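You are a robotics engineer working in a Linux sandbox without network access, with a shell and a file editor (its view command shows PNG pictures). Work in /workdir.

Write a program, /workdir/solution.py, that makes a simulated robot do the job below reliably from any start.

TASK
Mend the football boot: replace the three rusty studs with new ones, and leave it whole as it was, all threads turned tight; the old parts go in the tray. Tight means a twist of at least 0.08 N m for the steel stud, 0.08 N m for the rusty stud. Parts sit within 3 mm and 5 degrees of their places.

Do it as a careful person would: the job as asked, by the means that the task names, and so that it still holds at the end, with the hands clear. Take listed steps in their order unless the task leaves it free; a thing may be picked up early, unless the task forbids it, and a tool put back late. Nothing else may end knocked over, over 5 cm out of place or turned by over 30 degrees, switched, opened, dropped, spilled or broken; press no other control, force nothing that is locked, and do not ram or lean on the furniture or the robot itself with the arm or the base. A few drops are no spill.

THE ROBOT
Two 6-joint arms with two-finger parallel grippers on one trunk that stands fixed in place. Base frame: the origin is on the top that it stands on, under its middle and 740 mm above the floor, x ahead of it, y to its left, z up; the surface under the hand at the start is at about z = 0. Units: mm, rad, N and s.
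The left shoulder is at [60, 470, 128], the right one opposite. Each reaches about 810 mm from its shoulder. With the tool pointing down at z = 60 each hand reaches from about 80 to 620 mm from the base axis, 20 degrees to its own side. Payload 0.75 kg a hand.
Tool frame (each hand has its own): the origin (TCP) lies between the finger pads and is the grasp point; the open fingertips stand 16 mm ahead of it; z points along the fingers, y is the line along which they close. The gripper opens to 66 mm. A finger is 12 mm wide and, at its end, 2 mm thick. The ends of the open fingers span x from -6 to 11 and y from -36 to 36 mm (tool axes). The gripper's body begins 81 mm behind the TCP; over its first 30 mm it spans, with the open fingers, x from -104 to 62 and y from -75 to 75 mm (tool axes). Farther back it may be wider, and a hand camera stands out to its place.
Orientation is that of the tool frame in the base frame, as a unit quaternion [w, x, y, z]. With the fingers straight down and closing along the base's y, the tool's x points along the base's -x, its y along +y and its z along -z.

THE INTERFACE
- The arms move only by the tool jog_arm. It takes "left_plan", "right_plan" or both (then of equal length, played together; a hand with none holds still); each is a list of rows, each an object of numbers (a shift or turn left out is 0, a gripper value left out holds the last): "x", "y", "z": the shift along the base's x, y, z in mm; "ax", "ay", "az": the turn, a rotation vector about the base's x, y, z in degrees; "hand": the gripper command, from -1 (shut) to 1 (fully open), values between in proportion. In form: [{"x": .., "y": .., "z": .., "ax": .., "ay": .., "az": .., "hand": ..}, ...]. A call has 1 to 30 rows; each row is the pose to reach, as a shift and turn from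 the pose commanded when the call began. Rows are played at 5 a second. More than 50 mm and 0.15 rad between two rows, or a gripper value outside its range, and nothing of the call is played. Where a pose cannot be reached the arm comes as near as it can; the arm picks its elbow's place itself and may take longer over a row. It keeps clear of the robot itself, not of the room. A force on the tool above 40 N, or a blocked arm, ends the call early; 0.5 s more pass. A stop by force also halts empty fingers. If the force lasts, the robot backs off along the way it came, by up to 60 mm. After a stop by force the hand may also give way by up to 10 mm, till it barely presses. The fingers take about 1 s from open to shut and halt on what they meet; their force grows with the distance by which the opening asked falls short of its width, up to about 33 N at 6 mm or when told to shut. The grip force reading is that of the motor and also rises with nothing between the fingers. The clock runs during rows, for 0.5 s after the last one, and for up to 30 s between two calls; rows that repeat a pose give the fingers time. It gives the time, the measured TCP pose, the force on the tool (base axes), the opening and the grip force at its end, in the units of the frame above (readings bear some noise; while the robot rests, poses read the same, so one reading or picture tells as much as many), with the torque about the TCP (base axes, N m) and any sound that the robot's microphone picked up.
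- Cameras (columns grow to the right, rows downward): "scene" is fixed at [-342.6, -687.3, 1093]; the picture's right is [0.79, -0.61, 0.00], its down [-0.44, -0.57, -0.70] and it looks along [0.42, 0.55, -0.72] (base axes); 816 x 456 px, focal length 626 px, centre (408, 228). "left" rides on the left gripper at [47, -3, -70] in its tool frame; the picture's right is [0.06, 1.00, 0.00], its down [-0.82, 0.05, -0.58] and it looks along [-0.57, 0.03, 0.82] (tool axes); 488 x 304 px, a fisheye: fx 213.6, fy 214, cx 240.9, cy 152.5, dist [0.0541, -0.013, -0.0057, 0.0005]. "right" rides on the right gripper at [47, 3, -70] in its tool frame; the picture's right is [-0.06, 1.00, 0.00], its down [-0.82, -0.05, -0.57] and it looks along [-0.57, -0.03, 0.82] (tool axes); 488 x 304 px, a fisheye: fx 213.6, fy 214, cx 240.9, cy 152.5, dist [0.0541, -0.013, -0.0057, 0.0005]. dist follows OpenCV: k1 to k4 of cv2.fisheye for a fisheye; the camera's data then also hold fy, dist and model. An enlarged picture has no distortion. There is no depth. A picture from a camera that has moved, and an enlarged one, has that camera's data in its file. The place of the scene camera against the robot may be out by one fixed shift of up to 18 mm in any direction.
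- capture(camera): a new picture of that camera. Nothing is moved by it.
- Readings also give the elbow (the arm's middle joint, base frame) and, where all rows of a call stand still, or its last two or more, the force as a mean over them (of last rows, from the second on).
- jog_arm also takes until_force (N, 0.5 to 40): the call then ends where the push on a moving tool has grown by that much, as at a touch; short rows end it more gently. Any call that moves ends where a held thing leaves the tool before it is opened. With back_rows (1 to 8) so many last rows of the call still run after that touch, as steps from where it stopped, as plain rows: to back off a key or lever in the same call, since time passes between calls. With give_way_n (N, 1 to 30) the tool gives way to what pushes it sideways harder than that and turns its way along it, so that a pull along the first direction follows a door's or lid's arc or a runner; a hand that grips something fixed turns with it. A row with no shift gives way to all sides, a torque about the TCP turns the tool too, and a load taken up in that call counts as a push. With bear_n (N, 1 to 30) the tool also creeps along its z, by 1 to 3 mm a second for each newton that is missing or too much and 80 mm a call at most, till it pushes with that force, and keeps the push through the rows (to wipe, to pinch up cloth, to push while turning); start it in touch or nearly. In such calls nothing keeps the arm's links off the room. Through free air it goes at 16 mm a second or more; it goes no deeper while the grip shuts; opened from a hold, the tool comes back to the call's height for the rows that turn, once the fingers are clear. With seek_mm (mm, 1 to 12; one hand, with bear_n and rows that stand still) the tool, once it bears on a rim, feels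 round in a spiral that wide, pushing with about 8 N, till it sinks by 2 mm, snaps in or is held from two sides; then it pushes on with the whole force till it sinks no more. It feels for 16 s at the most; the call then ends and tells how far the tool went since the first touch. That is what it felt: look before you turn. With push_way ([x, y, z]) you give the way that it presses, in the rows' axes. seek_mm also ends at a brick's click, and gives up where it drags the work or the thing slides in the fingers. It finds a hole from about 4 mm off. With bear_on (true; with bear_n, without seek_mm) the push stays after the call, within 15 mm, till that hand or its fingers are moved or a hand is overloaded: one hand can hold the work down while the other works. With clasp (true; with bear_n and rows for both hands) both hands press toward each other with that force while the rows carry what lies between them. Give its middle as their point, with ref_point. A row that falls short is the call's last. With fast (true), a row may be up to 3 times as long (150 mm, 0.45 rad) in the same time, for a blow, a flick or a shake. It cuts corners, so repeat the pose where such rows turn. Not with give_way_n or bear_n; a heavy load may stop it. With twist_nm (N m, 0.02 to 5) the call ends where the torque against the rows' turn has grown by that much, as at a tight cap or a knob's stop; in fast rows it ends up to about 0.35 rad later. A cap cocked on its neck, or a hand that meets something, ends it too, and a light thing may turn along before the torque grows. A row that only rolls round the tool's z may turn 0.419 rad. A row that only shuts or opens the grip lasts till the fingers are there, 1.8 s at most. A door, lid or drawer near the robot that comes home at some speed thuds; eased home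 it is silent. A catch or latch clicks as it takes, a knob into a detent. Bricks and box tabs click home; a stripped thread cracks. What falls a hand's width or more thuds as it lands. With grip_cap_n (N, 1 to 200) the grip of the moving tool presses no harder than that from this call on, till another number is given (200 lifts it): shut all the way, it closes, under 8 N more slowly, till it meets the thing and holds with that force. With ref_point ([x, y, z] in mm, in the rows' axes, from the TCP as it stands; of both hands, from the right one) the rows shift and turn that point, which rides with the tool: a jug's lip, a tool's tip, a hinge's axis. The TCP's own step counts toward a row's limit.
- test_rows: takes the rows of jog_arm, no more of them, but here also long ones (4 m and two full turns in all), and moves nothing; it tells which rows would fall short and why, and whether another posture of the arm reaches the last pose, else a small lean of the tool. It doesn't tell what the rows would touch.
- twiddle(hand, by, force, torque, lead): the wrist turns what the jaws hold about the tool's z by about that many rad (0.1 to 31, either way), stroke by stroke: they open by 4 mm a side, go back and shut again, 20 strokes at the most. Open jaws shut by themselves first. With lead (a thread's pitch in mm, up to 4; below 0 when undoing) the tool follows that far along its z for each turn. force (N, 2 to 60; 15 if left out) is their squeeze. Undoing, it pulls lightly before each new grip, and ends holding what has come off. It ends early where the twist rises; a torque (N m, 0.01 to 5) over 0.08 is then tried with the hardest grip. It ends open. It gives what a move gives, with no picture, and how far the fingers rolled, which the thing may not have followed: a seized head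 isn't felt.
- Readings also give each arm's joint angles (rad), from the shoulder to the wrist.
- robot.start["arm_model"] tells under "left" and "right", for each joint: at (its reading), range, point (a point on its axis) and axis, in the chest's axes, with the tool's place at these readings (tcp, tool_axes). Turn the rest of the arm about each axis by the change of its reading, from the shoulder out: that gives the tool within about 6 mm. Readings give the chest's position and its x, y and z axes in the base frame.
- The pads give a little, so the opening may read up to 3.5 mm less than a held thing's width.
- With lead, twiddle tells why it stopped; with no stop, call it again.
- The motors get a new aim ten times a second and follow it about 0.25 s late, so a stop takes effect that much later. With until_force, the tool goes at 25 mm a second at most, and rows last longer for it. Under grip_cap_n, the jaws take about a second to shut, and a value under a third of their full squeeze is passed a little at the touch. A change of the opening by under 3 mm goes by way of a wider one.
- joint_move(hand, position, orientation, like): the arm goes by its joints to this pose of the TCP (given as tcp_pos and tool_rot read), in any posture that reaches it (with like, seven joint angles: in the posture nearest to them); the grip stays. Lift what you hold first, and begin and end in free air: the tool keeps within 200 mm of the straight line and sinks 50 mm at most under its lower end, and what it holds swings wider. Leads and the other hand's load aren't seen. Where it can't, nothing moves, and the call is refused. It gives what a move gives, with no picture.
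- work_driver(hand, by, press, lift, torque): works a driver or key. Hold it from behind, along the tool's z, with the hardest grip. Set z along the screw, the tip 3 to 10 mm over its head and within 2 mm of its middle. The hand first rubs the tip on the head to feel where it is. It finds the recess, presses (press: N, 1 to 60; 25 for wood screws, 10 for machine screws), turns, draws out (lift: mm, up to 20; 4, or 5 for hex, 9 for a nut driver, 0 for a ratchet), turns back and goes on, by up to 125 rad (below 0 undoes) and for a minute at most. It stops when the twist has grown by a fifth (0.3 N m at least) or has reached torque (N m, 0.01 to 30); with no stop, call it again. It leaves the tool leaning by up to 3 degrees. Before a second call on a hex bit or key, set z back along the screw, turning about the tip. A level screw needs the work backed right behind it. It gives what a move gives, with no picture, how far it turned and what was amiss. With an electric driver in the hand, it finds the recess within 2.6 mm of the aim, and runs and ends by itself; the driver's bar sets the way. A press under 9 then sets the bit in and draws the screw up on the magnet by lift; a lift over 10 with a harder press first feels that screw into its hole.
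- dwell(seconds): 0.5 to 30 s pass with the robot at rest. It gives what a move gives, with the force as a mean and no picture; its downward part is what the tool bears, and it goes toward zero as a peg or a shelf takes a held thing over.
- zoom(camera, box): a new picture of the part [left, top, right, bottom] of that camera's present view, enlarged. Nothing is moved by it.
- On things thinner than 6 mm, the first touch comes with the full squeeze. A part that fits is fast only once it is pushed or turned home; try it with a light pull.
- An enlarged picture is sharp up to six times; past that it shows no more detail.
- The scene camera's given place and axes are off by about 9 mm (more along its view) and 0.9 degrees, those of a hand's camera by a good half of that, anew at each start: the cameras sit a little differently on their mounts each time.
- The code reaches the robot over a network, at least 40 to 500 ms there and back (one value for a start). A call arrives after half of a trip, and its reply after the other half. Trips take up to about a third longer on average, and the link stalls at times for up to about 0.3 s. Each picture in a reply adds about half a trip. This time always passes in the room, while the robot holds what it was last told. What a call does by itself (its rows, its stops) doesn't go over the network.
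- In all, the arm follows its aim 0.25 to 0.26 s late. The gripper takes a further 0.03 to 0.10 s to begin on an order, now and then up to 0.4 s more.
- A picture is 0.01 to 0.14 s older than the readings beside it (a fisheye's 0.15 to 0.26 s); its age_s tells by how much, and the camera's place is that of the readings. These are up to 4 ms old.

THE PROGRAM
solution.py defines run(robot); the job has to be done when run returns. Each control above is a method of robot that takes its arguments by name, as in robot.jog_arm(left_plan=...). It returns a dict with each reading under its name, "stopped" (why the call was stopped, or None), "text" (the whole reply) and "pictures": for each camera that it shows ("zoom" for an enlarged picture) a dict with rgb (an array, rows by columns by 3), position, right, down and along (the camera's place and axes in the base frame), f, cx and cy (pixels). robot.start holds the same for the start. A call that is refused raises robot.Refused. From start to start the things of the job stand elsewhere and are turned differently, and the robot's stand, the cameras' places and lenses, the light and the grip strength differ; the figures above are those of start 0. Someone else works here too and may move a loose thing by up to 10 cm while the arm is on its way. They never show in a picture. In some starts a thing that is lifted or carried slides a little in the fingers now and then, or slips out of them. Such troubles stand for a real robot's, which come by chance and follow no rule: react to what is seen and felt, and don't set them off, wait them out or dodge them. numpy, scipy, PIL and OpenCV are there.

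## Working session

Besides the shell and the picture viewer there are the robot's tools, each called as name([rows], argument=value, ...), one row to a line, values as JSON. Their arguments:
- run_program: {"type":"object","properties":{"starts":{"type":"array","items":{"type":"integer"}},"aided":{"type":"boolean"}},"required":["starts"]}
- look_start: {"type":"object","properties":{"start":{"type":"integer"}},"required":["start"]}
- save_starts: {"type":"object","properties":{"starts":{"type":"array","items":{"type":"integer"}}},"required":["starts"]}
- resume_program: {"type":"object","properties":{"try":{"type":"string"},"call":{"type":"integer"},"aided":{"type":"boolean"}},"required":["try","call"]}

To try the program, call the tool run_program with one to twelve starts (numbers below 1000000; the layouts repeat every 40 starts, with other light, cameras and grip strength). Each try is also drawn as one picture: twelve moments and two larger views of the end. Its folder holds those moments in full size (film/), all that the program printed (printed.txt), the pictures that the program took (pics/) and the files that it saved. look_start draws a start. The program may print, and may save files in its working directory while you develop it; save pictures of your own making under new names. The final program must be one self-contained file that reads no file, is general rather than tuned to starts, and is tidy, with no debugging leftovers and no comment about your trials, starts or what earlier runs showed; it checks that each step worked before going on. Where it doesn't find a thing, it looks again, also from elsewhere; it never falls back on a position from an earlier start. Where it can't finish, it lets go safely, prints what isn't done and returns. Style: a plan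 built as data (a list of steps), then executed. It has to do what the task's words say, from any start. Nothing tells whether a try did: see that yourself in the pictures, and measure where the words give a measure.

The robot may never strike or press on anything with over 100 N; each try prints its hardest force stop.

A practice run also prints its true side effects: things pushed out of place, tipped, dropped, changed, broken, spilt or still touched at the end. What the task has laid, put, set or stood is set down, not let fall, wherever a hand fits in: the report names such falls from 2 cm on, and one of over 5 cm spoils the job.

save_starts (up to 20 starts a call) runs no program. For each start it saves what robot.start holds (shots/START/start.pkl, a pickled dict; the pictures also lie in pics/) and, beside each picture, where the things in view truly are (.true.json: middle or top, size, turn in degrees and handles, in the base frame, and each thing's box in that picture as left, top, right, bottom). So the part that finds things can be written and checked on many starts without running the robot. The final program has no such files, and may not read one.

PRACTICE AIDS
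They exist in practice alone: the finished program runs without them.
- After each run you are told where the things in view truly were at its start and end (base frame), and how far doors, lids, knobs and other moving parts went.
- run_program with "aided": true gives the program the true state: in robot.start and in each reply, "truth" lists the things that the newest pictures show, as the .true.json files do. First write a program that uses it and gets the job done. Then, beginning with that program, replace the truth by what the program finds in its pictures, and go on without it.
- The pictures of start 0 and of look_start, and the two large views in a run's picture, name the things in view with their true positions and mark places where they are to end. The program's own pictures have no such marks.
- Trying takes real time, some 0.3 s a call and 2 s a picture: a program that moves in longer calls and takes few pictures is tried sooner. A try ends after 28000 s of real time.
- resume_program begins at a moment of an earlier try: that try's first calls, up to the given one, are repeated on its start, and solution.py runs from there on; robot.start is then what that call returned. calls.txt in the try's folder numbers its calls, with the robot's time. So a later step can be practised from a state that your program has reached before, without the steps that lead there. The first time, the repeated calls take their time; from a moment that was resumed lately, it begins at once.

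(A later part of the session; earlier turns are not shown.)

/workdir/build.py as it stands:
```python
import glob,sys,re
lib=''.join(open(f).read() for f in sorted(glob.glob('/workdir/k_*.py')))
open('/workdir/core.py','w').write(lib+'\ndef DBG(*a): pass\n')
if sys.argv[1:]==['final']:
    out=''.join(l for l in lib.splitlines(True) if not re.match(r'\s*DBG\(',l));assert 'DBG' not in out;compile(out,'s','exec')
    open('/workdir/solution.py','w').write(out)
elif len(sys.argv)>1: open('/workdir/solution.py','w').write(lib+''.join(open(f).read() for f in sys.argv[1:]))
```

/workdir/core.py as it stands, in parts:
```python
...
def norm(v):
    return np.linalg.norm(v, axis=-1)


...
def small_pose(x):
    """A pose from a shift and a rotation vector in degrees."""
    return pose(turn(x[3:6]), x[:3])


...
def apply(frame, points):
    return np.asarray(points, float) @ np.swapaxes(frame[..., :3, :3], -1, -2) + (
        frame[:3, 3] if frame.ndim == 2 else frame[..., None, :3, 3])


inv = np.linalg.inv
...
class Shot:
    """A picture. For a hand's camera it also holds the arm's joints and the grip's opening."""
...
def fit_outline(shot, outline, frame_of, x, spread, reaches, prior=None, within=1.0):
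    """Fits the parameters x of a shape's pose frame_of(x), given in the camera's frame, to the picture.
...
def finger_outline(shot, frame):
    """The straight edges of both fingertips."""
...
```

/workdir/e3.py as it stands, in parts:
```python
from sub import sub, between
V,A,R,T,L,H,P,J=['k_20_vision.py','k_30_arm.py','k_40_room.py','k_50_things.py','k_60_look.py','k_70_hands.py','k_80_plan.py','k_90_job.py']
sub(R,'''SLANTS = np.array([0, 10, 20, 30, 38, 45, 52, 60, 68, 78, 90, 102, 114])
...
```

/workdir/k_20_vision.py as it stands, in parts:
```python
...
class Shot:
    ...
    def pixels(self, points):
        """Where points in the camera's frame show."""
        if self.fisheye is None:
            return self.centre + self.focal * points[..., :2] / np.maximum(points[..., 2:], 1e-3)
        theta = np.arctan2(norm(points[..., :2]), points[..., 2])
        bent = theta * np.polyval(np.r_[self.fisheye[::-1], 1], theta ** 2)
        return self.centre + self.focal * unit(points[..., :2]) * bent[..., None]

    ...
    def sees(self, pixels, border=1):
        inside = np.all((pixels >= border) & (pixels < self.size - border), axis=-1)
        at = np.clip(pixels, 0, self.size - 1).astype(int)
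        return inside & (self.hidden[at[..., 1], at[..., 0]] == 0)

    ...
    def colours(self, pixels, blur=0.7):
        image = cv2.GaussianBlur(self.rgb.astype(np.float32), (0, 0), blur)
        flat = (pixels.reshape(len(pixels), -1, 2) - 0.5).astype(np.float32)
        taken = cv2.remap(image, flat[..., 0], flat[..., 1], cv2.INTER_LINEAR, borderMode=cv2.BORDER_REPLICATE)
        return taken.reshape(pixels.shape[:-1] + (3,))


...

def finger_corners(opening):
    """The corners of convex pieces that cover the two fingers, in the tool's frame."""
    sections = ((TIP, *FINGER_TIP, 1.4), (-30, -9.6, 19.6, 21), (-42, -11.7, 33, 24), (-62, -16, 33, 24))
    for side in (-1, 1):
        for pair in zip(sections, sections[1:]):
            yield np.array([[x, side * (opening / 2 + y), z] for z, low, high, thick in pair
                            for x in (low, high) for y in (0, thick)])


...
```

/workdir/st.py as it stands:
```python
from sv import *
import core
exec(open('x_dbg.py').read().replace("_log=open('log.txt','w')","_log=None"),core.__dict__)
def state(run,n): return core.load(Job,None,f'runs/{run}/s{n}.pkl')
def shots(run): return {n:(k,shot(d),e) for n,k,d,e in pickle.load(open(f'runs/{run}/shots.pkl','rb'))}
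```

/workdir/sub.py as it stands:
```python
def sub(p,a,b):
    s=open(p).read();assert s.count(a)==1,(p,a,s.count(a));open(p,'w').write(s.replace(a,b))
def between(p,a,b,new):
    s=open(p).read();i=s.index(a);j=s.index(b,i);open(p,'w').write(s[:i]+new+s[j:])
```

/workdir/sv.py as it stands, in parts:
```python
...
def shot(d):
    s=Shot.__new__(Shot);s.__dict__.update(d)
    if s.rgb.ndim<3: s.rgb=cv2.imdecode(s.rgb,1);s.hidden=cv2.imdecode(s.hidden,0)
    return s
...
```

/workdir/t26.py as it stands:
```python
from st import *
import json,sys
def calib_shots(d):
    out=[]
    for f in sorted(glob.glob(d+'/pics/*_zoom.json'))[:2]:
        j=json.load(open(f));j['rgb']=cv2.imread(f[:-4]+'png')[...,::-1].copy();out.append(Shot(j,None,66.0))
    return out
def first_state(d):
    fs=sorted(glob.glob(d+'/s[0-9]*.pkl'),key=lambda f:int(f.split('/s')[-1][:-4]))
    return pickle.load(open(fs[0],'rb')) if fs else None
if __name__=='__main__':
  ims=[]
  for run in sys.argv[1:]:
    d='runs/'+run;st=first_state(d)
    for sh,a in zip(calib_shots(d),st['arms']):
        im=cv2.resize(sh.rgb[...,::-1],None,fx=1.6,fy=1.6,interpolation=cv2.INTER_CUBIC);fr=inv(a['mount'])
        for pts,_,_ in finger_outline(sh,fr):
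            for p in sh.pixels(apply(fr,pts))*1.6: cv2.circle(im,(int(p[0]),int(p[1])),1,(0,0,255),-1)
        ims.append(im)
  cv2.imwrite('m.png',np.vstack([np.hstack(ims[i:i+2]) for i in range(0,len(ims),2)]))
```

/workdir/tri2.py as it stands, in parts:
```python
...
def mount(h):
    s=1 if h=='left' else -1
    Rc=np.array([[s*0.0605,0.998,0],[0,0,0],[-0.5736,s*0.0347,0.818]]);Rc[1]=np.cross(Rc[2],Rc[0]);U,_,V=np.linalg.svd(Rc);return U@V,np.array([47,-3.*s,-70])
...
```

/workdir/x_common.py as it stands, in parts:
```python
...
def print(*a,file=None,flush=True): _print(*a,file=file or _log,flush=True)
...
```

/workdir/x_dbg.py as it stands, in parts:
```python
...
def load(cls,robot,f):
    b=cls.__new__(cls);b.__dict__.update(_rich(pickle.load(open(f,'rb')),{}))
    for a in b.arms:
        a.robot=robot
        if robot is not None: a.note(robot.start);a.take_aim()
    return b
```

View /workdir/m.png

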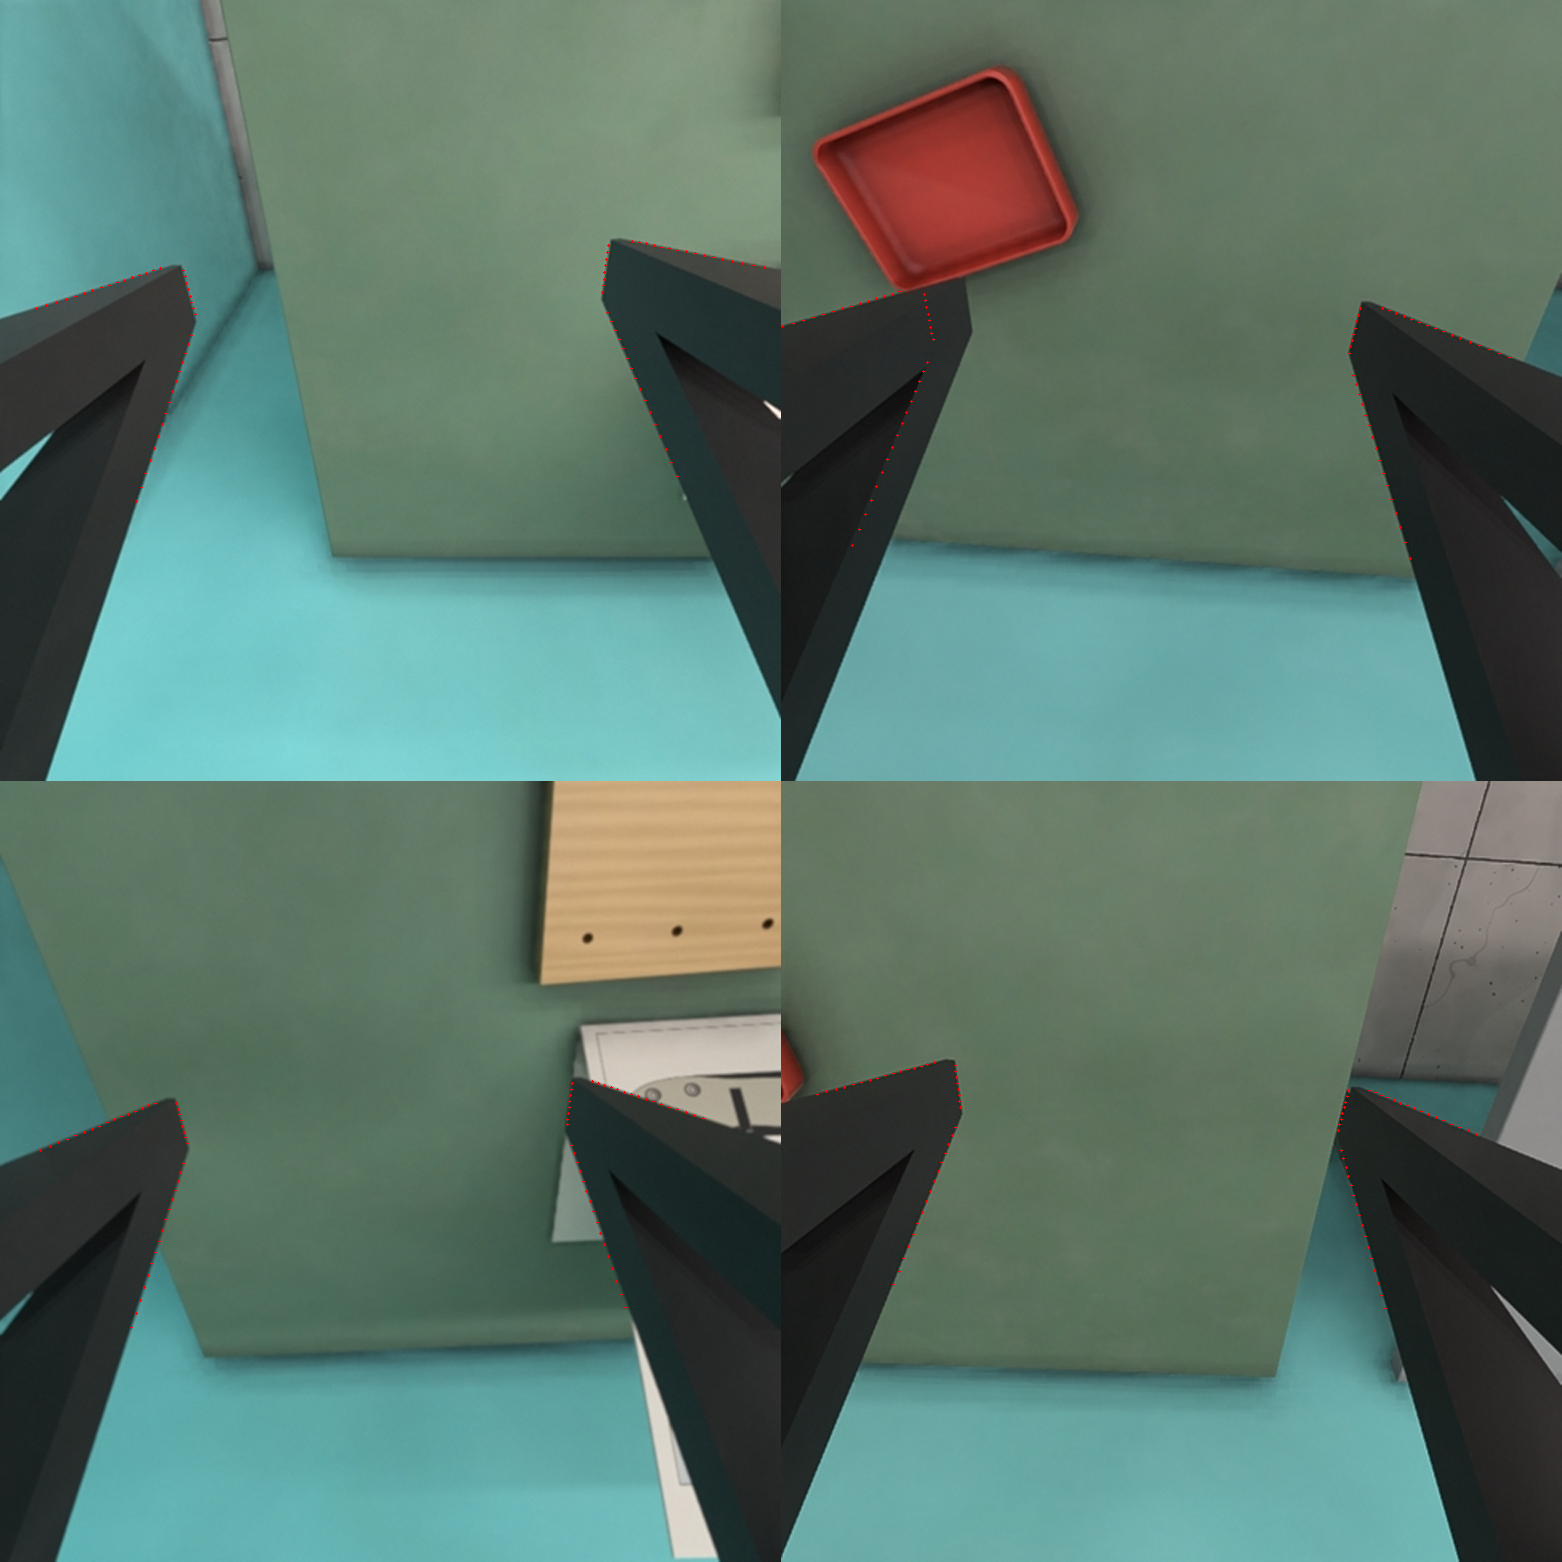

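```bash
cd /workdir; cat > t27.py <<'E'
from t26 import *
import time
for d in sorted(glob.glob('runs/04[0145]_start*'))+sorted(glob.glob('runs/03[389]_start*')):
    try: st=first_state(d)
    except Exception as e: continue
    if st is None: continue
    for sh,a in zip(calib_shots(d),st['arms']):
        G=a['given_mount'];t=time.time()
        def frame_of(x): return inv(small_pose(x)@G)
        starts=[G[:3,:3]@[x,y,z] for z in(0,-13,13) for x,y in((0,0),(4,4),(-4,4),(4,-4),(-4,-4))]
        fits=[fit_outline(sh,lambda f:finger_outline(sh,f),frame_of,np.r_[s,0,0,0],[6,6,6,.4,.4,.4],(30,16,8,4,2,2),np.zeros(6)) for s in starts]
        best=max(fits,key=lambda f:f[1]);good=[norm(f[0][:3]-best[0][:3])<1.5 for f in fits]
        print(d[5:],a['name'][0],'%.2f'%best[1],(G[:3,:3].T@best[0][:3]).round(1),best[0][3:].round(1),''.join('x' if g else '.' for g in good),'other %.2f'%max([0]+[f[1] for f,g in zip(fits,good) if not g]),'old %.1f'%norm((small_pose(best[0])@G)[:3,3]-a['mount'][:3,3]),'%.1fs'%(time.time()-t),flush=True)
E
python3 t27.py
```

```text
040_start60 r 0.95 [  1.4  -1.2 -13.5] [-0.1  0.3 -0.3] x..xxxxxxx..... other 0.74 old 0.2 2.4s
040_start60 l 0.93 [  3.    1.1 -20. ] [ 0.1  0.3 -0.5] x...xxx.xx..... other 0.76 old 0.0 2.5s
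040_start61 r 0.95 [ 3.5 -0.   1.6] [-0.4 -0.  -0.2] xxxxxxxxxxx.xxx other 0.30 old 0.2 1.5s
040_start61 l 0.92 [ 1.4 -1.4 -4.8] [-0.3  0.1  0.4] xx.xxxxxxx..... other 0.69 old 0.0 2.2s
040_start62 r 0.80 [-2.   4.   9.5] [-0.2 -0.2 -0.5] ..x....x..x.x.x other 0.62 old 0.1 2.8s
040_start62 l 0.99 [ 2.1  4.5 -1.8] [-0.2  0.1  0.2] xxxxxxxx.xx..xx other 0.75 old 0.3 2.2s
040_start63 r 0.99 [ 2.5 -0.5  0.5] [-0.4 -0.2 -0.1] xxxxxxxxxxx.xxx other 0.22 old 0.0 1.5s
040_start63 l 0.99 [1.  0.4 0. ] [0.2 0.1 0.2] xxxxxxxxxxx...x other 0.73 old 0.0 2.6s
040_start64 r 0.96 [-1.9  4.1  4.7] [ 0.  -0.3 -0.1] x.x...x...x.x.x other 0.69 old 0.0 2.3s
040_start64 l 0.94 [-2.3  2.9 -4.6] [ 0.2 -0.1  0.2] x.xxxxxx.x....x other 0.74 old 0.2 2.7s
040_start65 r 0.85 [5.3 3.2 7.6] [-0.2 -0.  -0.1] xxx..xx...xxxx. other 0.51 old 0.0 2.8s
040_start65 l 0.95 [-1.5  2.6 -5.8] [0.5 0.1 0.2] x.xxxxxxxx..... other 0.70 old 0.2 2.5s
040_start66 r 0.95 [ 7.   0.1 -5.7] [-0.7  0.  -0.2] .x.x.xx.x.....x other 0.60 old 0.2 1.6s
040_start66 l 1.00 [-0.7 -1.2 -3.4] [ 0.4  0.1 -0.1] x.xxxxxxxx.x..x other 0.70 old 0.2 1.5s
040_start75 r 0.77 [-3.   0.9 11.8] [ 0.  -0.4 -0.2] ..x.......xxx.x other 0.53 old 0.3 1.5s
040_start75 l 1.00 [ 1.5 -2.5  1.7] [-0.1 -0.1 -0.1] xxxxxxxxxxx...x other 0.74 old 0.2 1.6s
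041_start80 r 1.00 [-1.7 -0.5  4.3] [-0.  -0.2  0.6] xxxxxxxxxxx...x other 0.67 old 0.1 1.6s
041_start80 l 0.76 [-0.8  6.8  8.1] [-0.2 -0.1 -0.2] xxx.......xxx.. other 0.25 old 0.4 1.6s
041_start81 r 0.95 [-5.6  4.8  1.8] [ 0.  -0.3  0.6] x.x....x...xx.x other 0.57 old 0.0 2.2s
041_start81 l 0.85 [1.4 2.9 3.8] [ 0.2 -0.1  0. ] xxxxxxxx.xxx.xx other 0.62 old 0.0 2.3s
041_start82 r 0.67 [7.4 4.  0.1] [-0.3 -0.1 -0. ] xx.x..x......x. other 0.57 old 1.4 1.6s
041_start82 l 0.40 [ 5.6 10.1 -6.4] [-0.5  0.2  0.2] ...........x... other 0.37 old 10.6 1.5s
041_start83 r 0.99 [-1.9  1.1 -1.7] [-0.1  0.2  0. ] x.xxxxxxxx....x other 0.77 old 0.5 1.4s
041_start83 l 0.99 [ 1.6 -1.   1.7] [ 0.   0.1 -0.1] xxxxxxxxxxx..xx other 0.58 old 0.0 1.5s
041_start84 r 0.99 [-0.6 -0.2  4.7] [-0.2 -0.2 -0.1] xxxxxxxx.xx.x.x other 0.58 old 0.0 1.5s
041_start84 l 0.97 [-3.3  2.5  4.3] [ 0.2 -0.1 -0. ] xxxxxxxx...xx.x other 0.69 old 0.0 1.5s
041_start85 r 1.00 [-2.4 -2.9 -1.4] [-0.1  0.1 -0. ] x.xxxxxxxx....x other 0.69 old 0.0 1.5s
041_start85 l 0.83 [1.1 4.4 6.1] [-0.2 -0.5  0.2] xxx....x..xxxxx other 0.51 old 0.1 1.5s
041_start86 r 1.00 [-6.1 -0.7 -9.2] [0.1 0.1 0.1] ....xx.x.x..... other 0.77 old 0.0 1.4s
041_start86 l 0.93 [ -2.    1.3 -12. ] [0.3 0.1 0.1] x.x.xxxxxx..... other 0.73 old 0.0 1.4s
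041_start87 r 0.93 [-2.2  1.7  6.8] [-0.  -0.3  0.2] x.x.x..x..x.x.x other 0.63 old 0.0 1.4s
041_start87 l 1.00 [ 2.1 -0.8 -0.1] [-0.2 -0.1  0. ] xxxxxxxxxxx...x other 0.74 old 0.3 1.4s
041_start88 r 0.99 [1.9 0.  0.6] [-0.2 -0.1 -0.3] xxxxxxxxxxx.xxx other 0.47 old 0.2 1.4s
041_start88 l 0.97 [ 5.8  4.2 -4.8] [-0.4 -0.2 -0.3] xxxx.xxxxxxxxxx other 0.22 old 0.5 2.0s
041_start89 r 1.00 [-2.6  0.7 -2.4] [-0.3 -0.1  0.3] xxx.xxxxxx....x other 0.64 old 0.2 1.5s
041_start89 l 0.96 [-1.4 -3.4 -4. ] [0.3 0.2 0.2] x..xxxxxxx....x other 0.68 old 0.2 1.6s
041_start90 r 0.99 [ 1.1 -2.5  3.6] [-0.2  0.1 -0.2] xxxxxxxxxxx..x. other 0.68 old 0.2 1.8s
041_start90 l 1.00 [ 2.7  4.  -5.8] [-0.1 -0.  -0.2] xxxxxxxxxxx.x.x other 0.85 old 0.6 1.8s
041_start91 r 0.97 [-5.1 -2.   7.2] [ 0.4 -0.1 -0. ] ..x.x..x..x.x.x other 0.68 old 0.1 2.0s
041_start91 l 1.00 [ 2.4  1.9 -2. ] [ 0.1 -0.  -0.4] xxxxxxxxxxx.xxx other 0.82 old 0.2 2.4s
044_start107 r 0.92 [-3.   6.2 -0.4] [ 0.6 -0.2 -0.5] x.x...xx..x.x.. other 0.81 old 0.3 2.8s
044_start107 l 0.97 [ 1.8 -0.2  4.9] [ 0.2 -0.2 -0.4] xxxxxxxx..x.xxx other 0.66 old 0.3 2.8s
044_start108 r 0.89 [-0.5 -0.4 -2.6] [ 0.1 -0.  -0.5] xxxxxxxxxxx.... other 0.69 old 0.2 2.2s
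044_start108 l 1.00 [-2.  -1.2  0.4] [ 0.5  0.  -0.2] x.x.x.........x other 0.77 old 0.0 1.7s
044_start109 r 0.75 [2.5 7.  8. ] [ 0.1 -0.2  0.3] .x........xxxx. other 0.39 old 0.2 1.8s
044_start109 l 1.00 [ 1.9  6.3 -5.9] [ 0.   0.1 -0.2] xx.xxxxx.x...x. other 0.88 old 0.3 2.4s
044_start110 r 0.99 [-1.1  3.   1.3] [-0.4 -0.1  0.4] xxxxxxxx..x...x other 0.64 old 0.2 2.7s
044_start110 l 0.85 [-0.8 -1.6 -7.3] [-0.2  0.2  0.6] x...xxxxxx...x. other 0.70 old 0.3 1.6s
044_start137 r 0.94 [ 4.2 -2.4 -8. ] [-0.3  0.3 -0.1] x..x.xx.xx..... other 0.68 old 0.2 1.6s
044_start137 l 0.99 [-0.3  4.8 -1.6] [-0.   0.1  0. ] xxxxxxxx..x...x other 0.85 old 0.3 1.5s
044_start92 r 0.96 [3.  1.8 4.3] [-0.3 -0.1 -0.3] xxxxxxxx..xxxxx other 0.55 old 0.0 1.5s
044_start92 l 0.97 [ 2.6  4.6 -0. ] [-0.  -0.2  0.2] xxxxxxxx.xxx.xx other 0.64 old 0.2 2.0s
044_start93 r 0.99 [-2.4 -2.3 -0.4] [ 0.2  0.1 -0.1] x.xxxxxxxx....x other 0.68 old 0.0 2.0s
044_start93 l 0.78 [-5.7  4.9 -8.8] [0.1 0.2 0.6] ..x.xx.x....... other 0.57 old 0.2 2.6s
044_start94 r 0.96 [ 0.6 -3.2 -7.7] [-0.3  0.3  0.1] x..xxxxxxx..... other 0.70 old 0.0 2.6s
044_start94 l 0.91 [-2.7  2.1 -8.8] [0.2 0.3 0.4] x.x.xxxxxx..... other 0.67 old 0.0 1.5s
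044_start95 r 0.93 [ 5.1 -0.7  0.3] [-0.8 -0.2  0. ] xx.x.xxxxx...xx other 0.62 old 0.2 2.2s
044_start95 l 0.90 [ -1.6  -3.1 -14.1] [ 0.4  0.2 -0.1] ....xx.xxx..... other 0.66 old 0.2 1.6s
044_start96 r 1.00 [-3.  -0.5 -0.3] [-0.1  0.1  0.1] x.xxxxxxxx..x.x other 0.69 old 0.1 1.5s
044_start96 l 0.97 [ 6.9 -3.1  2.2] [-0.2 -0.  -0.5] xx.xxxxxxxx..x. other 0.21 old 0.1 1.5s
044_start98 r 0.99 [-1.6  6.  -5.7] [0.1 0.2 0.1] x.x.xxxx......x other 0.81 old 0.2 1.5s
044_start98 l 0.79 [-1.2  7.   9.7] [-0.3 -0.2 -0.2] ..x.......xxx.. other 0.63 old 0.1 1.9s
044_start99 r 0.97 [-0.8 -2.2  8.8] [ 0.1 -0.2 -0.5] xxx.x..x..x..xx other 0.58 old 0.1 2.2s
044_start99 l 0.95 [  2.6  -0.  -14.4] [ 0.2  0.2 -0.3] x..x.xx.xx..... other 0.72 old 0.2 1.6s
045_start100 r 0.89 [-0.4  4.1  4.5] [ 0.3 -0.3 -0.6] xxx.x..x..x.xxx other 0.76 old 0.5 1.7s
045_start100 l 0.76 [ -5.1  -2.9 -16. ] [ 0.4  0.1 -0.1] ....xx...x..... other 0.44 old 0.2 1.7s
045_start112 r 0.99 [ 5.2  0.5 -7.6] [-0.7  0.2  0.4] .x.x.xx.xx...x. other 0.73 old 0.2 1.6s
045_start112 l 0.92 [-3.6  2.6 -5.5] [ 0.9  0.1 -0.2] x.x.xxxxxx....x other 0.65 old 0.0 1.5s
045_start113 r 0.93 [ 0.6 -0.6  5.1] [-0.4 -0.3 -0.1] xxxxxx.x.xx.xxx other 0.60 old 0.3 1.5s
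045_start113 l 0.96 [-2.5  0.5 -0.6] [ 0.3 -0.1  0.2] x.x.x..x.x.xx.x other 0.71 old 0.0 2.3s
045_start114 r 1.00 [ 2.5 -2.6 -0.8] [-0.2  0.  -0.5] xxxxxxxxxxx..xx other 0.25 old 0.2 2.4s
045_start114 l 1.00 [-3.  -1.4 -1.9] [ 0.3 -0.2  0.3] x.x.xxxxxx...xx other 0.67 old 0.2 2.3s
045_start116 r 0.95 [-3.4  6.2  0.4] [ 0.  -0.4  0.4] x.x...xx....x.x other 0.74 old 0.2 2.1s
045_start116 l 0.92 [-3.7  3.9  3.5] [ 0.2 -0.1 -0.1] xxx.xxxx...xx.x other 0.72 old 0.2 2.1s
045_start117 r 0.93 [-2.3  4.6  1.5] [ 0.4 -0.1 -0. ] xxxx.xxx..x.x.x other 0.76 old 0.2 2.5s
045_start117 l 0.94 [-4.4 -1.1 -9.4] [0.4 0.3 0. ] ..x.xx.xxx..... other 0.73 old 0.2 2.5s
045_start118 r 0.99 [-0.9 -5.2  2.8] [-0.1  0.2  0. ] x.xxxxxxxx....x other 0.68 old 0.3 2.5s
045_start118 l 0.82 [-0.5 -3.1  3. ] [ 0.1 -0.  -0. ] xxxxxxxx.xx...x other 0.72 old 0.3 2.1s
045_start119 r 0.99 [ 2.6 -0.6  1.8] [-0.5 -0.  -0.3] xxxxxxxxxxx.xxx other 0.28 old 0.0 1.5s
045_start119 l 0.92 [-4.   0.3 -4.3] [0.5 0.  0.3] x.x.x..x......x other 0.68 old 0.3 2.2s
045_start122 r 0.90 [-5.9  1.2 -4.3] [0.2 0.1 0.2] ..x.xx.x.x..... other 0.65 old 0.3 1.4s
045_start122 l 1.00 [ -0.5   5.3 -11.8] [ 0.5  0.1 -0.1] x.x..xxx.x..x.x other 0.83 old 0.2 1.4s
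045_start151 r 1.00 [-2.   6.2 -4.2] [ 0.1  0.  -0. ] x.xxxxxx......x other 0.88 old 0.2 1.9s
045_start151 l 1.00 [  1.5   1.3 -21.7] [ 0.3  0.2 -0.1] .....x..x...... other 0.82 old 10.3 2.3s
033_start1 r 0.96 [1.  0.2 0.1] [-0.4 -0.  -0. ] xxxxxxxxxxx.... other 0.62 old 0.0 2.4s
033_start1 l 0.97 [ 1.5 -5.3 -4. ] [ 0.5  0.2 -0.4] x..xxxxxxx....x other 0.69 old 0.0 2.5s
033_start13 r 0.96 [-0.6 -1.8 -3.5] [-0.1  0.1  0. ] x.xxxxxxxx....x other 0.59 old 0.3 2.5s
033_start13 l 0.76 [-4.4 -1.5  7.3] [0.  0.1 0.1] ............x.x other 0.51 old 0.6 1.5s
033_start26 r 0.90 [-6.8 -2.8  4.9] [ 0.3 -0.2  0.4] x.x.xx.xxx.x..x other 0.67 old 0.5 1.6s
033_start26 l 0.90 [-1.9  5.2  1.9] [ 0.1 -0.2 -0.1] xxx.x.xx..x.x.x other 0.74 old 0.2 1.4s
033_start31 r 1.00 [-0.6  0.8  0.6] [-0.2 -0.2  0. ] xxxxxxxxxxx.x.x other 0.65 old 0.3 1.6s
033_start31 l 1.00 [ -1.5   5.7 -12.7] [0.2 0.1 0.1] x.x.xxxx.x..... other 0.86 old 0.2 1.4s
033_start32 r 0.94 [1.5 0.  6.4] [-0.2 -0.1 -0.1] xxxxxx.x..x.xxx other 0.55 old 0.0 1.4s
033_start32 l 0.94 [  7.5  -1.  -11.4] [-0.3  0.2 -0.3] ...xxxx.xx...x. other 0.46 old 0.2 1.4s
033_start36 r 1.00 [-3.3  5.2 -8.2] [0.1 0.  0.2] x.x.xxxx......x other 0.83 old 0.2 1.4s
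033_start36 l 0.78 [-0.6  0.8 -7.2] [0.3 0.2 0.2] x..xxxxxxx..... other 0.61 old 0.0 1.5s
038_start16 r 0.96 [ 0.4  7.2 -3.3] [-0.3 -0.2  0. ] xxx...xx..x...x other 0.68 old 0.3 1.4s
038_start16 l 1.00 [ 1.6  1.2 -1.8] [-0. -0.  0.] xxxxxxxxxxx.x.x other 0.75 old 0.2 1.5s
038_start21 r 0.97 [-2.1  0.1 -1.5] [-0.1 -0.   0. ] x.xxxxxx.x..x.x other 0.67 old 0.2 1.5s
038_start21 l 0.94 [ 0.9 -0.3  9.3] [ 0.3 -0.3 -0.1] x.x.x..x.xxxxxx other 0.53 old 0.3 1.4s
038_start25 r 0.96 [-4.2 -0.1  4.2] [ 0.2 -0.2  0.4] x.xxxxxxx..xx.x other 0.65 old 0.2 2.4s
038_start25 l 0.96 [1.7 0.  2.5] [-0.2 -0.2  0.2] xxxxxxxxxxx.xxx other 0.31 old 0.2 2.6s
038_start34 r 0.92 [ 0.  -0.6  5. ] [-0.5 -0.2  0.1] xxxxxx.x..x...x other 0.68 old 0.1 1.8s
038_start34 l 1.00 [-1.   4.  -9.1] [ 0.4  0.2 -0.2] x.xxxxxx.x....x other 0.87 old 0.3 1.4s
038_start38 r 1.00 [-3.8 -2.5 -2.9] [ 0.4  0.2 -0.3] x.x.xxxxxx...xx other 0.74 old 0.0 2.2s
038_start38 l 0.66 [1.6 2.3 7.5] [-0.3 -0.3 -0.3] xxxx.xxx..xxxxx other 0.30 old 1.0 1.5s
038_start9 r 0.99 [-0.8  2.5 -1.5] [ 0.1  0.2 -0.2] xxxxxxxx.xx.x.x other 0.77 old 0.3 1.4s
038_start9 l 0.86 [-4.5 -1.3  0.7] [ 0.4 -0.1  0.3] x.x.xx.x.x...xx other 0.68 old 0.1 1.7s
039_start18 r 0.95 [-6.5  1.6  0.3] [0.1 0.  0.5] ..x.x.........x other 0.67 old 0.0 1.4s
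039_start18 l 1.00 [-0.2  2.1 -2. ] [ 0.2 -0.1 -0.1] xxxxxx.x.xxxx.x other 0.83 old 0.2 1.4s
039_start21 r 0.97 [-2.1  0.1 -1.5] [-0.2 -0.   0. ] x.xxxxxx.x..x.x other 0.65 old 0.2 1.4s
039_start21 l 0.96 [ 0.9 -0.3  9.3] [ 0.3 -0.3 -0.2] x.x.x..x.xxxxxx other 0.53 old 0.3 1.6s
039_start24 r 0.95 [ 2.7 -2.  -0.6] [-0.3 -0.  -0.1] xx.x.xx.x....xx other 0.59 old 0.2 1.6s
039_start24 l 0.89 [-0.3  1.7 -9.7] [0.2 0.1 0.4] x..xxxxxxx..... other 0.61 old 0.2 1.6s
039_start33 r 1.00 [-2.7 -1.2 -4.2] [ 0.4  0.2 -0.1] x.x.xxxxxx...x. other 0.69 old 0.3 1.5s
039_start33 l 0.96 [-3.7 -1.2 -4.4] [0.4 0.1 0.5] x.x.xx.x.x...xx other 0.65 old 0.0 1.3s
039_start37 r 1.00 [ 1.3 -2.   2. ] [ 0.1 -0.  -0.4] xxxxxxxxxxx.xxx other 0.25 old 0.2 1.3s
039_start37 l 0.97 [ -0.7   0.  -15.8] [0.2 0.1 0. ] x....xxxxx..... other 0.81 old 0.2 1.4s
```

```bash
cd /workdir; pkill -f mc.py; cp k_*.py v2/; cat > e4.py <<'E'
from sub import *
sub('k_20_vision.py','''def finger_corners(opening):''','''def fit_fingers(shot, mount):
    """How the camera sits on the hand, searched widely about `mount`, and the share of the outline that fits."""
    points, normals, _ = zip(*finger_outline(shot, inv(mount)))
    shifts = np.stack(np.meshgrid(*[np.arange(-14, 15)] * 2, np.arange(-30, 25, 3)), axis=-1).reshape(-1, 3)
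    at = shot.pixels(apply(inv(mount), np.vstack(points)) - shifts[:, None])
    inside, outside = (np.log(shot.colours(at + reach * np.vstack(normals), 1.5) + 12).mean(axis=2)
                       for reach in (-4, 4))
    score = np.sum(np.clip(outside - inside, -0.5, 0.5) * shot.sees(at), axis=1)
    fits = [fit_outline(shot, lambda frame: finger_outline(shot, frame), lambda x: inv(small_pose(x) @ mount),
                        np.r_[mount[:3, :3] @ shift, 0, 0, 0], [6, 6, 6, 0.4, 0.4, 0.4], (8, 4, 2, 2), np.zeros(6))
            for shift in shifts[np.argsort(-score)[:4]]]
    x, share, _ = max(fits, key=lambda fit: fit[1])
    return small_pose(x) @ mount, share


def finger_corners(opening):''')
E
python3 e4.py; python3 build.py; cat > t27.py <<'E'
from t26 import *
import time
for d in sorted(glob.glob('runs/04[0145]_start*'))+sorted(glob.glob('runs/03[389]_start*')):
    try: st=first_state(d)
    except Exception as e: continue
    if st is None: continue
    for sh,a in zip(calib_shots(d),st['arms']):
        G=a['given_mount'];t=time.time()
        M,share=fit_fingers(sh,G);gap=norm(M[:3,3]-a['mount'][:3,3])
        if gap>0.6 or share<.85: print(d[5:],a['name'][0],'%.2f'%share,(G[:3,:3].T@(M-G)[:3,3]).round(1),'old %.1f'%gap,'%.1fs'%(time.time()-t),flush=True)
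E
python3 t27.py
```

```text
040_start62 r 0.80 [-2.7  3.7  9.5] old 0.1 0.3s
040_start65 r 0.83 [4.9 3.2 7.5] old 0.0 0.3s
040_start75 r 0.77 [-3.1  0.3 11.8] old 0.3 0.3s
041_start80 l 0.74 [-1.2  6.6  8.1] old 0.4 0.3s
041_start82 r 0.60 [ 6.7  4.2 -0.2] old 1.8 0.3s
041_start82 l 0.40 [ 5.1 10.4 -6.4] old 10.6 0.3s
041_start85 l 0.83 [1.1 3.8 6.1] old 0.2 0.3s
041_start90 l 1.00 [ 2.4  4.  -5.8] old 0.6 0.3s
044_start109 r 0.73 [2.8 6.7 7.9] old 0.2 0.5s
044_start93 l 0.78 [-5.1  5.2 -8.8] old 0.2 0.5s
044_start98 l 0.79 [-1.7  6.7  9.7] old 0.1 0.3s
045_start100 l 0.76 [ -4.7  -2.7 -16. ] old 0.2 0.3s
045_start118 l 0.82 [-0.4 -3.1  3. ] old 0.3 0.3s
045_start151 l 1.00 [  1.7   1.7 -21.7] old 10.3 0.4s
033_start13 l 0.76 [-4.3 -1.4  7.3] old 0.6 0.4s
033_start36 l 0.78 [-0.   1.2 -7.2] old 0.0 0.4s
038_start38 l 0.66 [1.  1.9 7.5] old 1.0 0.3s
```

```bash
cd /workdir; ls runs/041_start82/pics | grep zoom.png | head -8; cat > t28.py <<'E'
from t26 import *
ims=[]
for run,k,n in (('041_start82',0,0),('041_start82',1,1),('041_start82',0,2),('041_start82',1,3),('044_start109',0,0),('041_start80',1,1),('045_start100',1,1),('038_start38',1,1)):
    d='runs/'+run;a=first_state(d)['arms'][k]
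    f=sorted(glob.glob(d+'/pics/*_zoom.json'))[n];j=json.load(open(f));j['rgb']=cv2.imread(f[:-4]+'png')[...,::-1].copy();sh=Shot(j,None,66.0)
    M,share=fit_fingers(sh,a['given_mount']);print(run,k,f,share)
    im=sh.rgb[...,::-1].copy();fr=inv(M)
    for pts,_,_ in finger_outline(sh,fr):
        for p in sh.pixels(apply(fr,pts)): cv2.circle(im,(int(p[0]),int(p[1])),0,(0,0,255),-1)
    ims.append(im)
cv2.imwrite('m.png',np.vstack([np.hstack(ims[i:i+4]) for i in range(0,len(ims),4)]))
E
python3 t28.py
```

```text
010_zoom.png
013_zoom.png
016_zoom.png
020_zoom.png
023_zoom.png
027_zoom.png
031_zoom.png
035_zoom.png
041_start82 0 runs/041_start82/pics/010_zoom.json 0.6027397260273972
041_start82 1 runs/041_start82/pics/013_zoom.json 0.4025974025974026
041_start82 0 runs/041_start82/pics/016_zoom.json 0.5625
041_start82 1 runs/041_start82/pics/020_zoom.json 0.55
044_start109 0 runs/044_start109/pics/010_zoom.json 0.7323943661971831
041_start80 1 runs/041_start80/pics/011_zoom.json 0.7428571428571429
045_start100 1 runs/045_start100/pics/012_zoom.json 0.7625
038_start38 1 runs/038_start38/pics/012_zoom.json 0.6571428571428571
```

View /workdir/m.png

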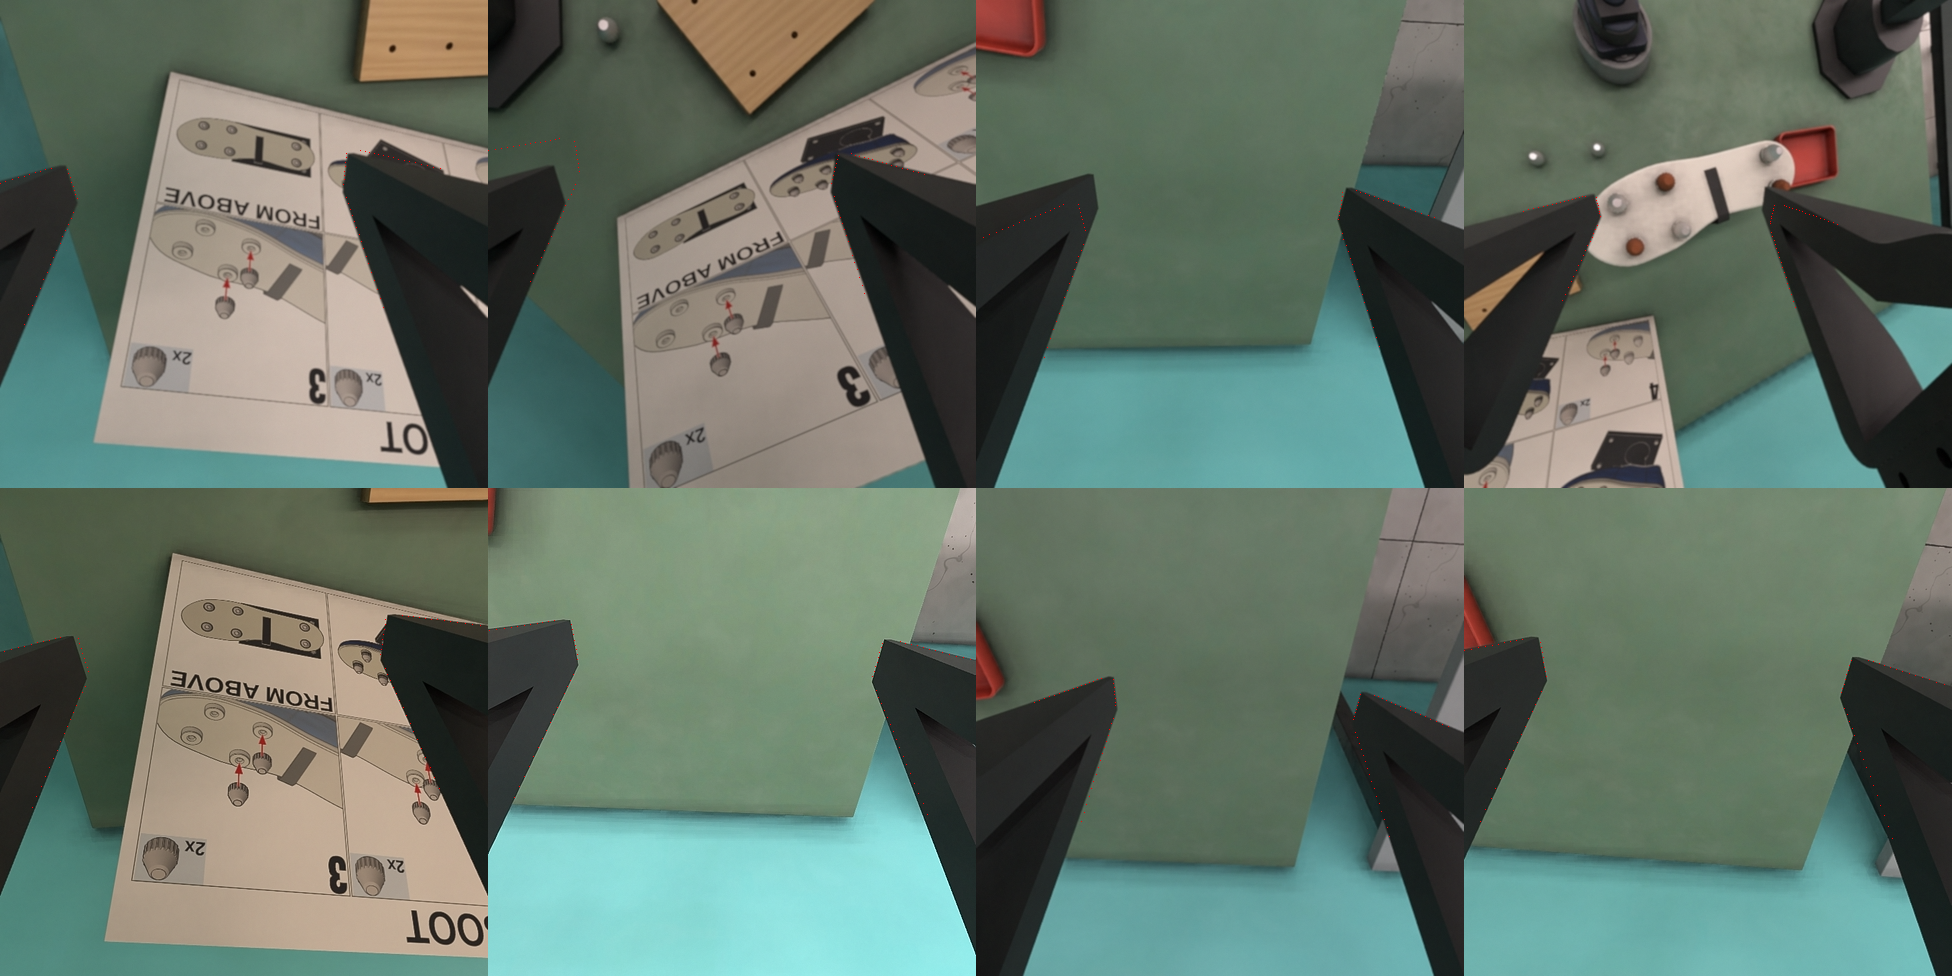

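```bash
cd /workdir; cat > t29.py <<'E'
from t26 import *
for run,k,n in (('044_start109',0,0),('041_start80',1,1),('040_start75',0,0),('040_start62',0,0),('044_start98',1,1),('045_start151',1,1),('040_start60',1,1),('040_start63',1,1)):
    d='runs/'+run;a=first_state(d)['arms'][k]
    f=sorted(glob.glob(d+'/pics/*_zoom.json'))[n];j=json.load(open(f));j['rgb']=cv2.imread(f[:-4]+'png')[...,::-1].copy();sh=Shot(j,None,66.0)
    M,share=fit_fingers(sh,a['given_mount']);print(run,k,share,M[:3,3],j['f'])
    fr=inv(M);off=np.arange(-8,9)*.5
    for pts,nr,m in finger_outline(sh,fr):
        at=sh.pixels(apply(fr,pts));ok=sh.sees(at,3);s=m(sh.colours(at[ok,None]+nr[ok,None]*off[:,None]))
        i=np.clip(s.argmax(1),1,s.shape[1]-2);r=np.arange(len(i));l,c,rr=s[r,i-1],s[r,i],s[r,i+1]
        print('   ',(off[2:-2][i]+.25*(l-rr)/(l-2*c+rr)).round(1)[::2])
E
python3 t29.py
```

```text
044_start109 0 0.7323943661971831 [ 36.8   4.5 -66.7] 396.7
    [ 0.4 -0.6 -0.1  0.4]
    [-1.5 -1.  -0.5 -0.   0.5  1.   1.9  2.4]
    [-0.3 -0.4 -0.3 -0.3  0.1]
    [-1.4  2.1 -0.7 -0.2]
    [0.3 0.  0.1 0.3 0.3 0.4 0.4 0.4]
    [-0.1  0.  -0.   0.4  0.3  0.8  0.5]
041_start80 1 0.7428571428571429 [ 37.4  -2.5 -65.4] 396.7
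    [-0.7 -0.8 -0.8 -0.6]
    [0.4 0.4 0.4 0.4 0.4 0.5 0.6 0.6]
    [0.3 0.2 0.6 0.6 0.9]
    [-0.8 -0.7 -0.6 -0.9]
    [ 0.8  1.   1.5  1.9  2.5  2.8 -1.2  1.6]
    [-0.2 -0.2  0.   0.3  0.6  0.7]
040_start75 0 0.7692307692307693 [ 39.6  -0.5 -59.6] 396.7
    [-0.9 -0.9 -0.9 -0.7]
    [0.3 0.4 0.3 0.3 0.6 0.8 0.8 0.7]
    [-0.1  0.1  0.4  0.6  1.   1.1]
    [-1.1 -1.  -1.  -1. ]
    [0.  0.2 1.1 1.  1.4 1.7 2.3 2.6]
    [0.5 0.5 0.8 0.9]
040_start62 0 0.8 [ 38.3   0.1 -63.9] 396.7
    [-0.9 -0.9 -0.7 -0.6]
    [-0.2 -0.   0.1  0.2  0.5  0.6  0.8  1. ]
    [0.4 0.5 0.5 0.5 0.7 0.7]
    [-0.5 -0.5 -0.6 -0.5]
    [0.5 1.  1.6 2.3 3.4 4.3 2.1 1.6]
    [ 0.2  0.1  0.1  0.3 -0.3]
044_start98 1 0.7941176470588235 [ 36.   -4.8 -64.5] 396.7
    [-0.7 -0.9 -0.6 -0.5]
    [0.3 0.2 0.3 0.2 0.4 0.6 0.7 0.6]
    [0.1 0.4 0.2 0.5 0.5 0.6]
    [-0.5 -0.2 -0.3 -0.4]
    [0.8 1.2 2.2 2.4 3.9 1.5 0.9 0.6]
    [-18.2   0.4   0.3   0.4   0.2]
045_start151 1 1.0 [ 53.1  -2.  -80.6] 396.7
    [0.4 0.5 0.5 0.5]
    [ 0.6  0.5  0.4  0.  -0.2 -0.3 -0.7 -0.9]
    [-0.2 -0.4 -0.5 -0.  -0.   0.   0.   0.1]
    [ 0. -0.  0. -0.]
    [ 0.4  0.3  0.1  0.3  0.1  0.  -0.2 -0.1]
    [-0.2 -0.1 -0.1 -0.1  0.1  0.   0.1  0.3]
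040_start60 1 0.925 [ 53.4  -1.  -81.1] 396.7
    [0.2 0.3 0.4 0.5]
    [ 0.6  0.5  0.1  0.2 -0.1 -0.1 -0.5 -0.6]
    [-0.2 -0.1  0.   0.3  0.1  0.1  0.2  0.3]
    [-1.4  1.3  0.8  0.9]
    [-0.1  0.8 -0.3 -0.6 -0.6 -0.6 -0.9 -1. ]
    [-0.5 -0.5 -0.5 -0.5 -0.5 -0.4 -0.3 -0.3]
040_start63 1 0.9871794871794872 [ 47.6  -1.7 -69. ] 396.7
    [-0.7 -0.4 -0.4 -0.1]
    [ 0.6  0.5  0.5  0.4  0.2 -0.  -0.1 -0.1]
    [-0.2 -0.4 -0.2  0.   0.3  0.3  0.3]
    [-0.7 -0.5 -0.7 -0.8]
    [0.4 0.3 0.2 0.5 0.6 0.5 0.4 0.6]
    [-0.2 -0.3  0.2  4.6  0.3  0.4  0.6  0.9]
```

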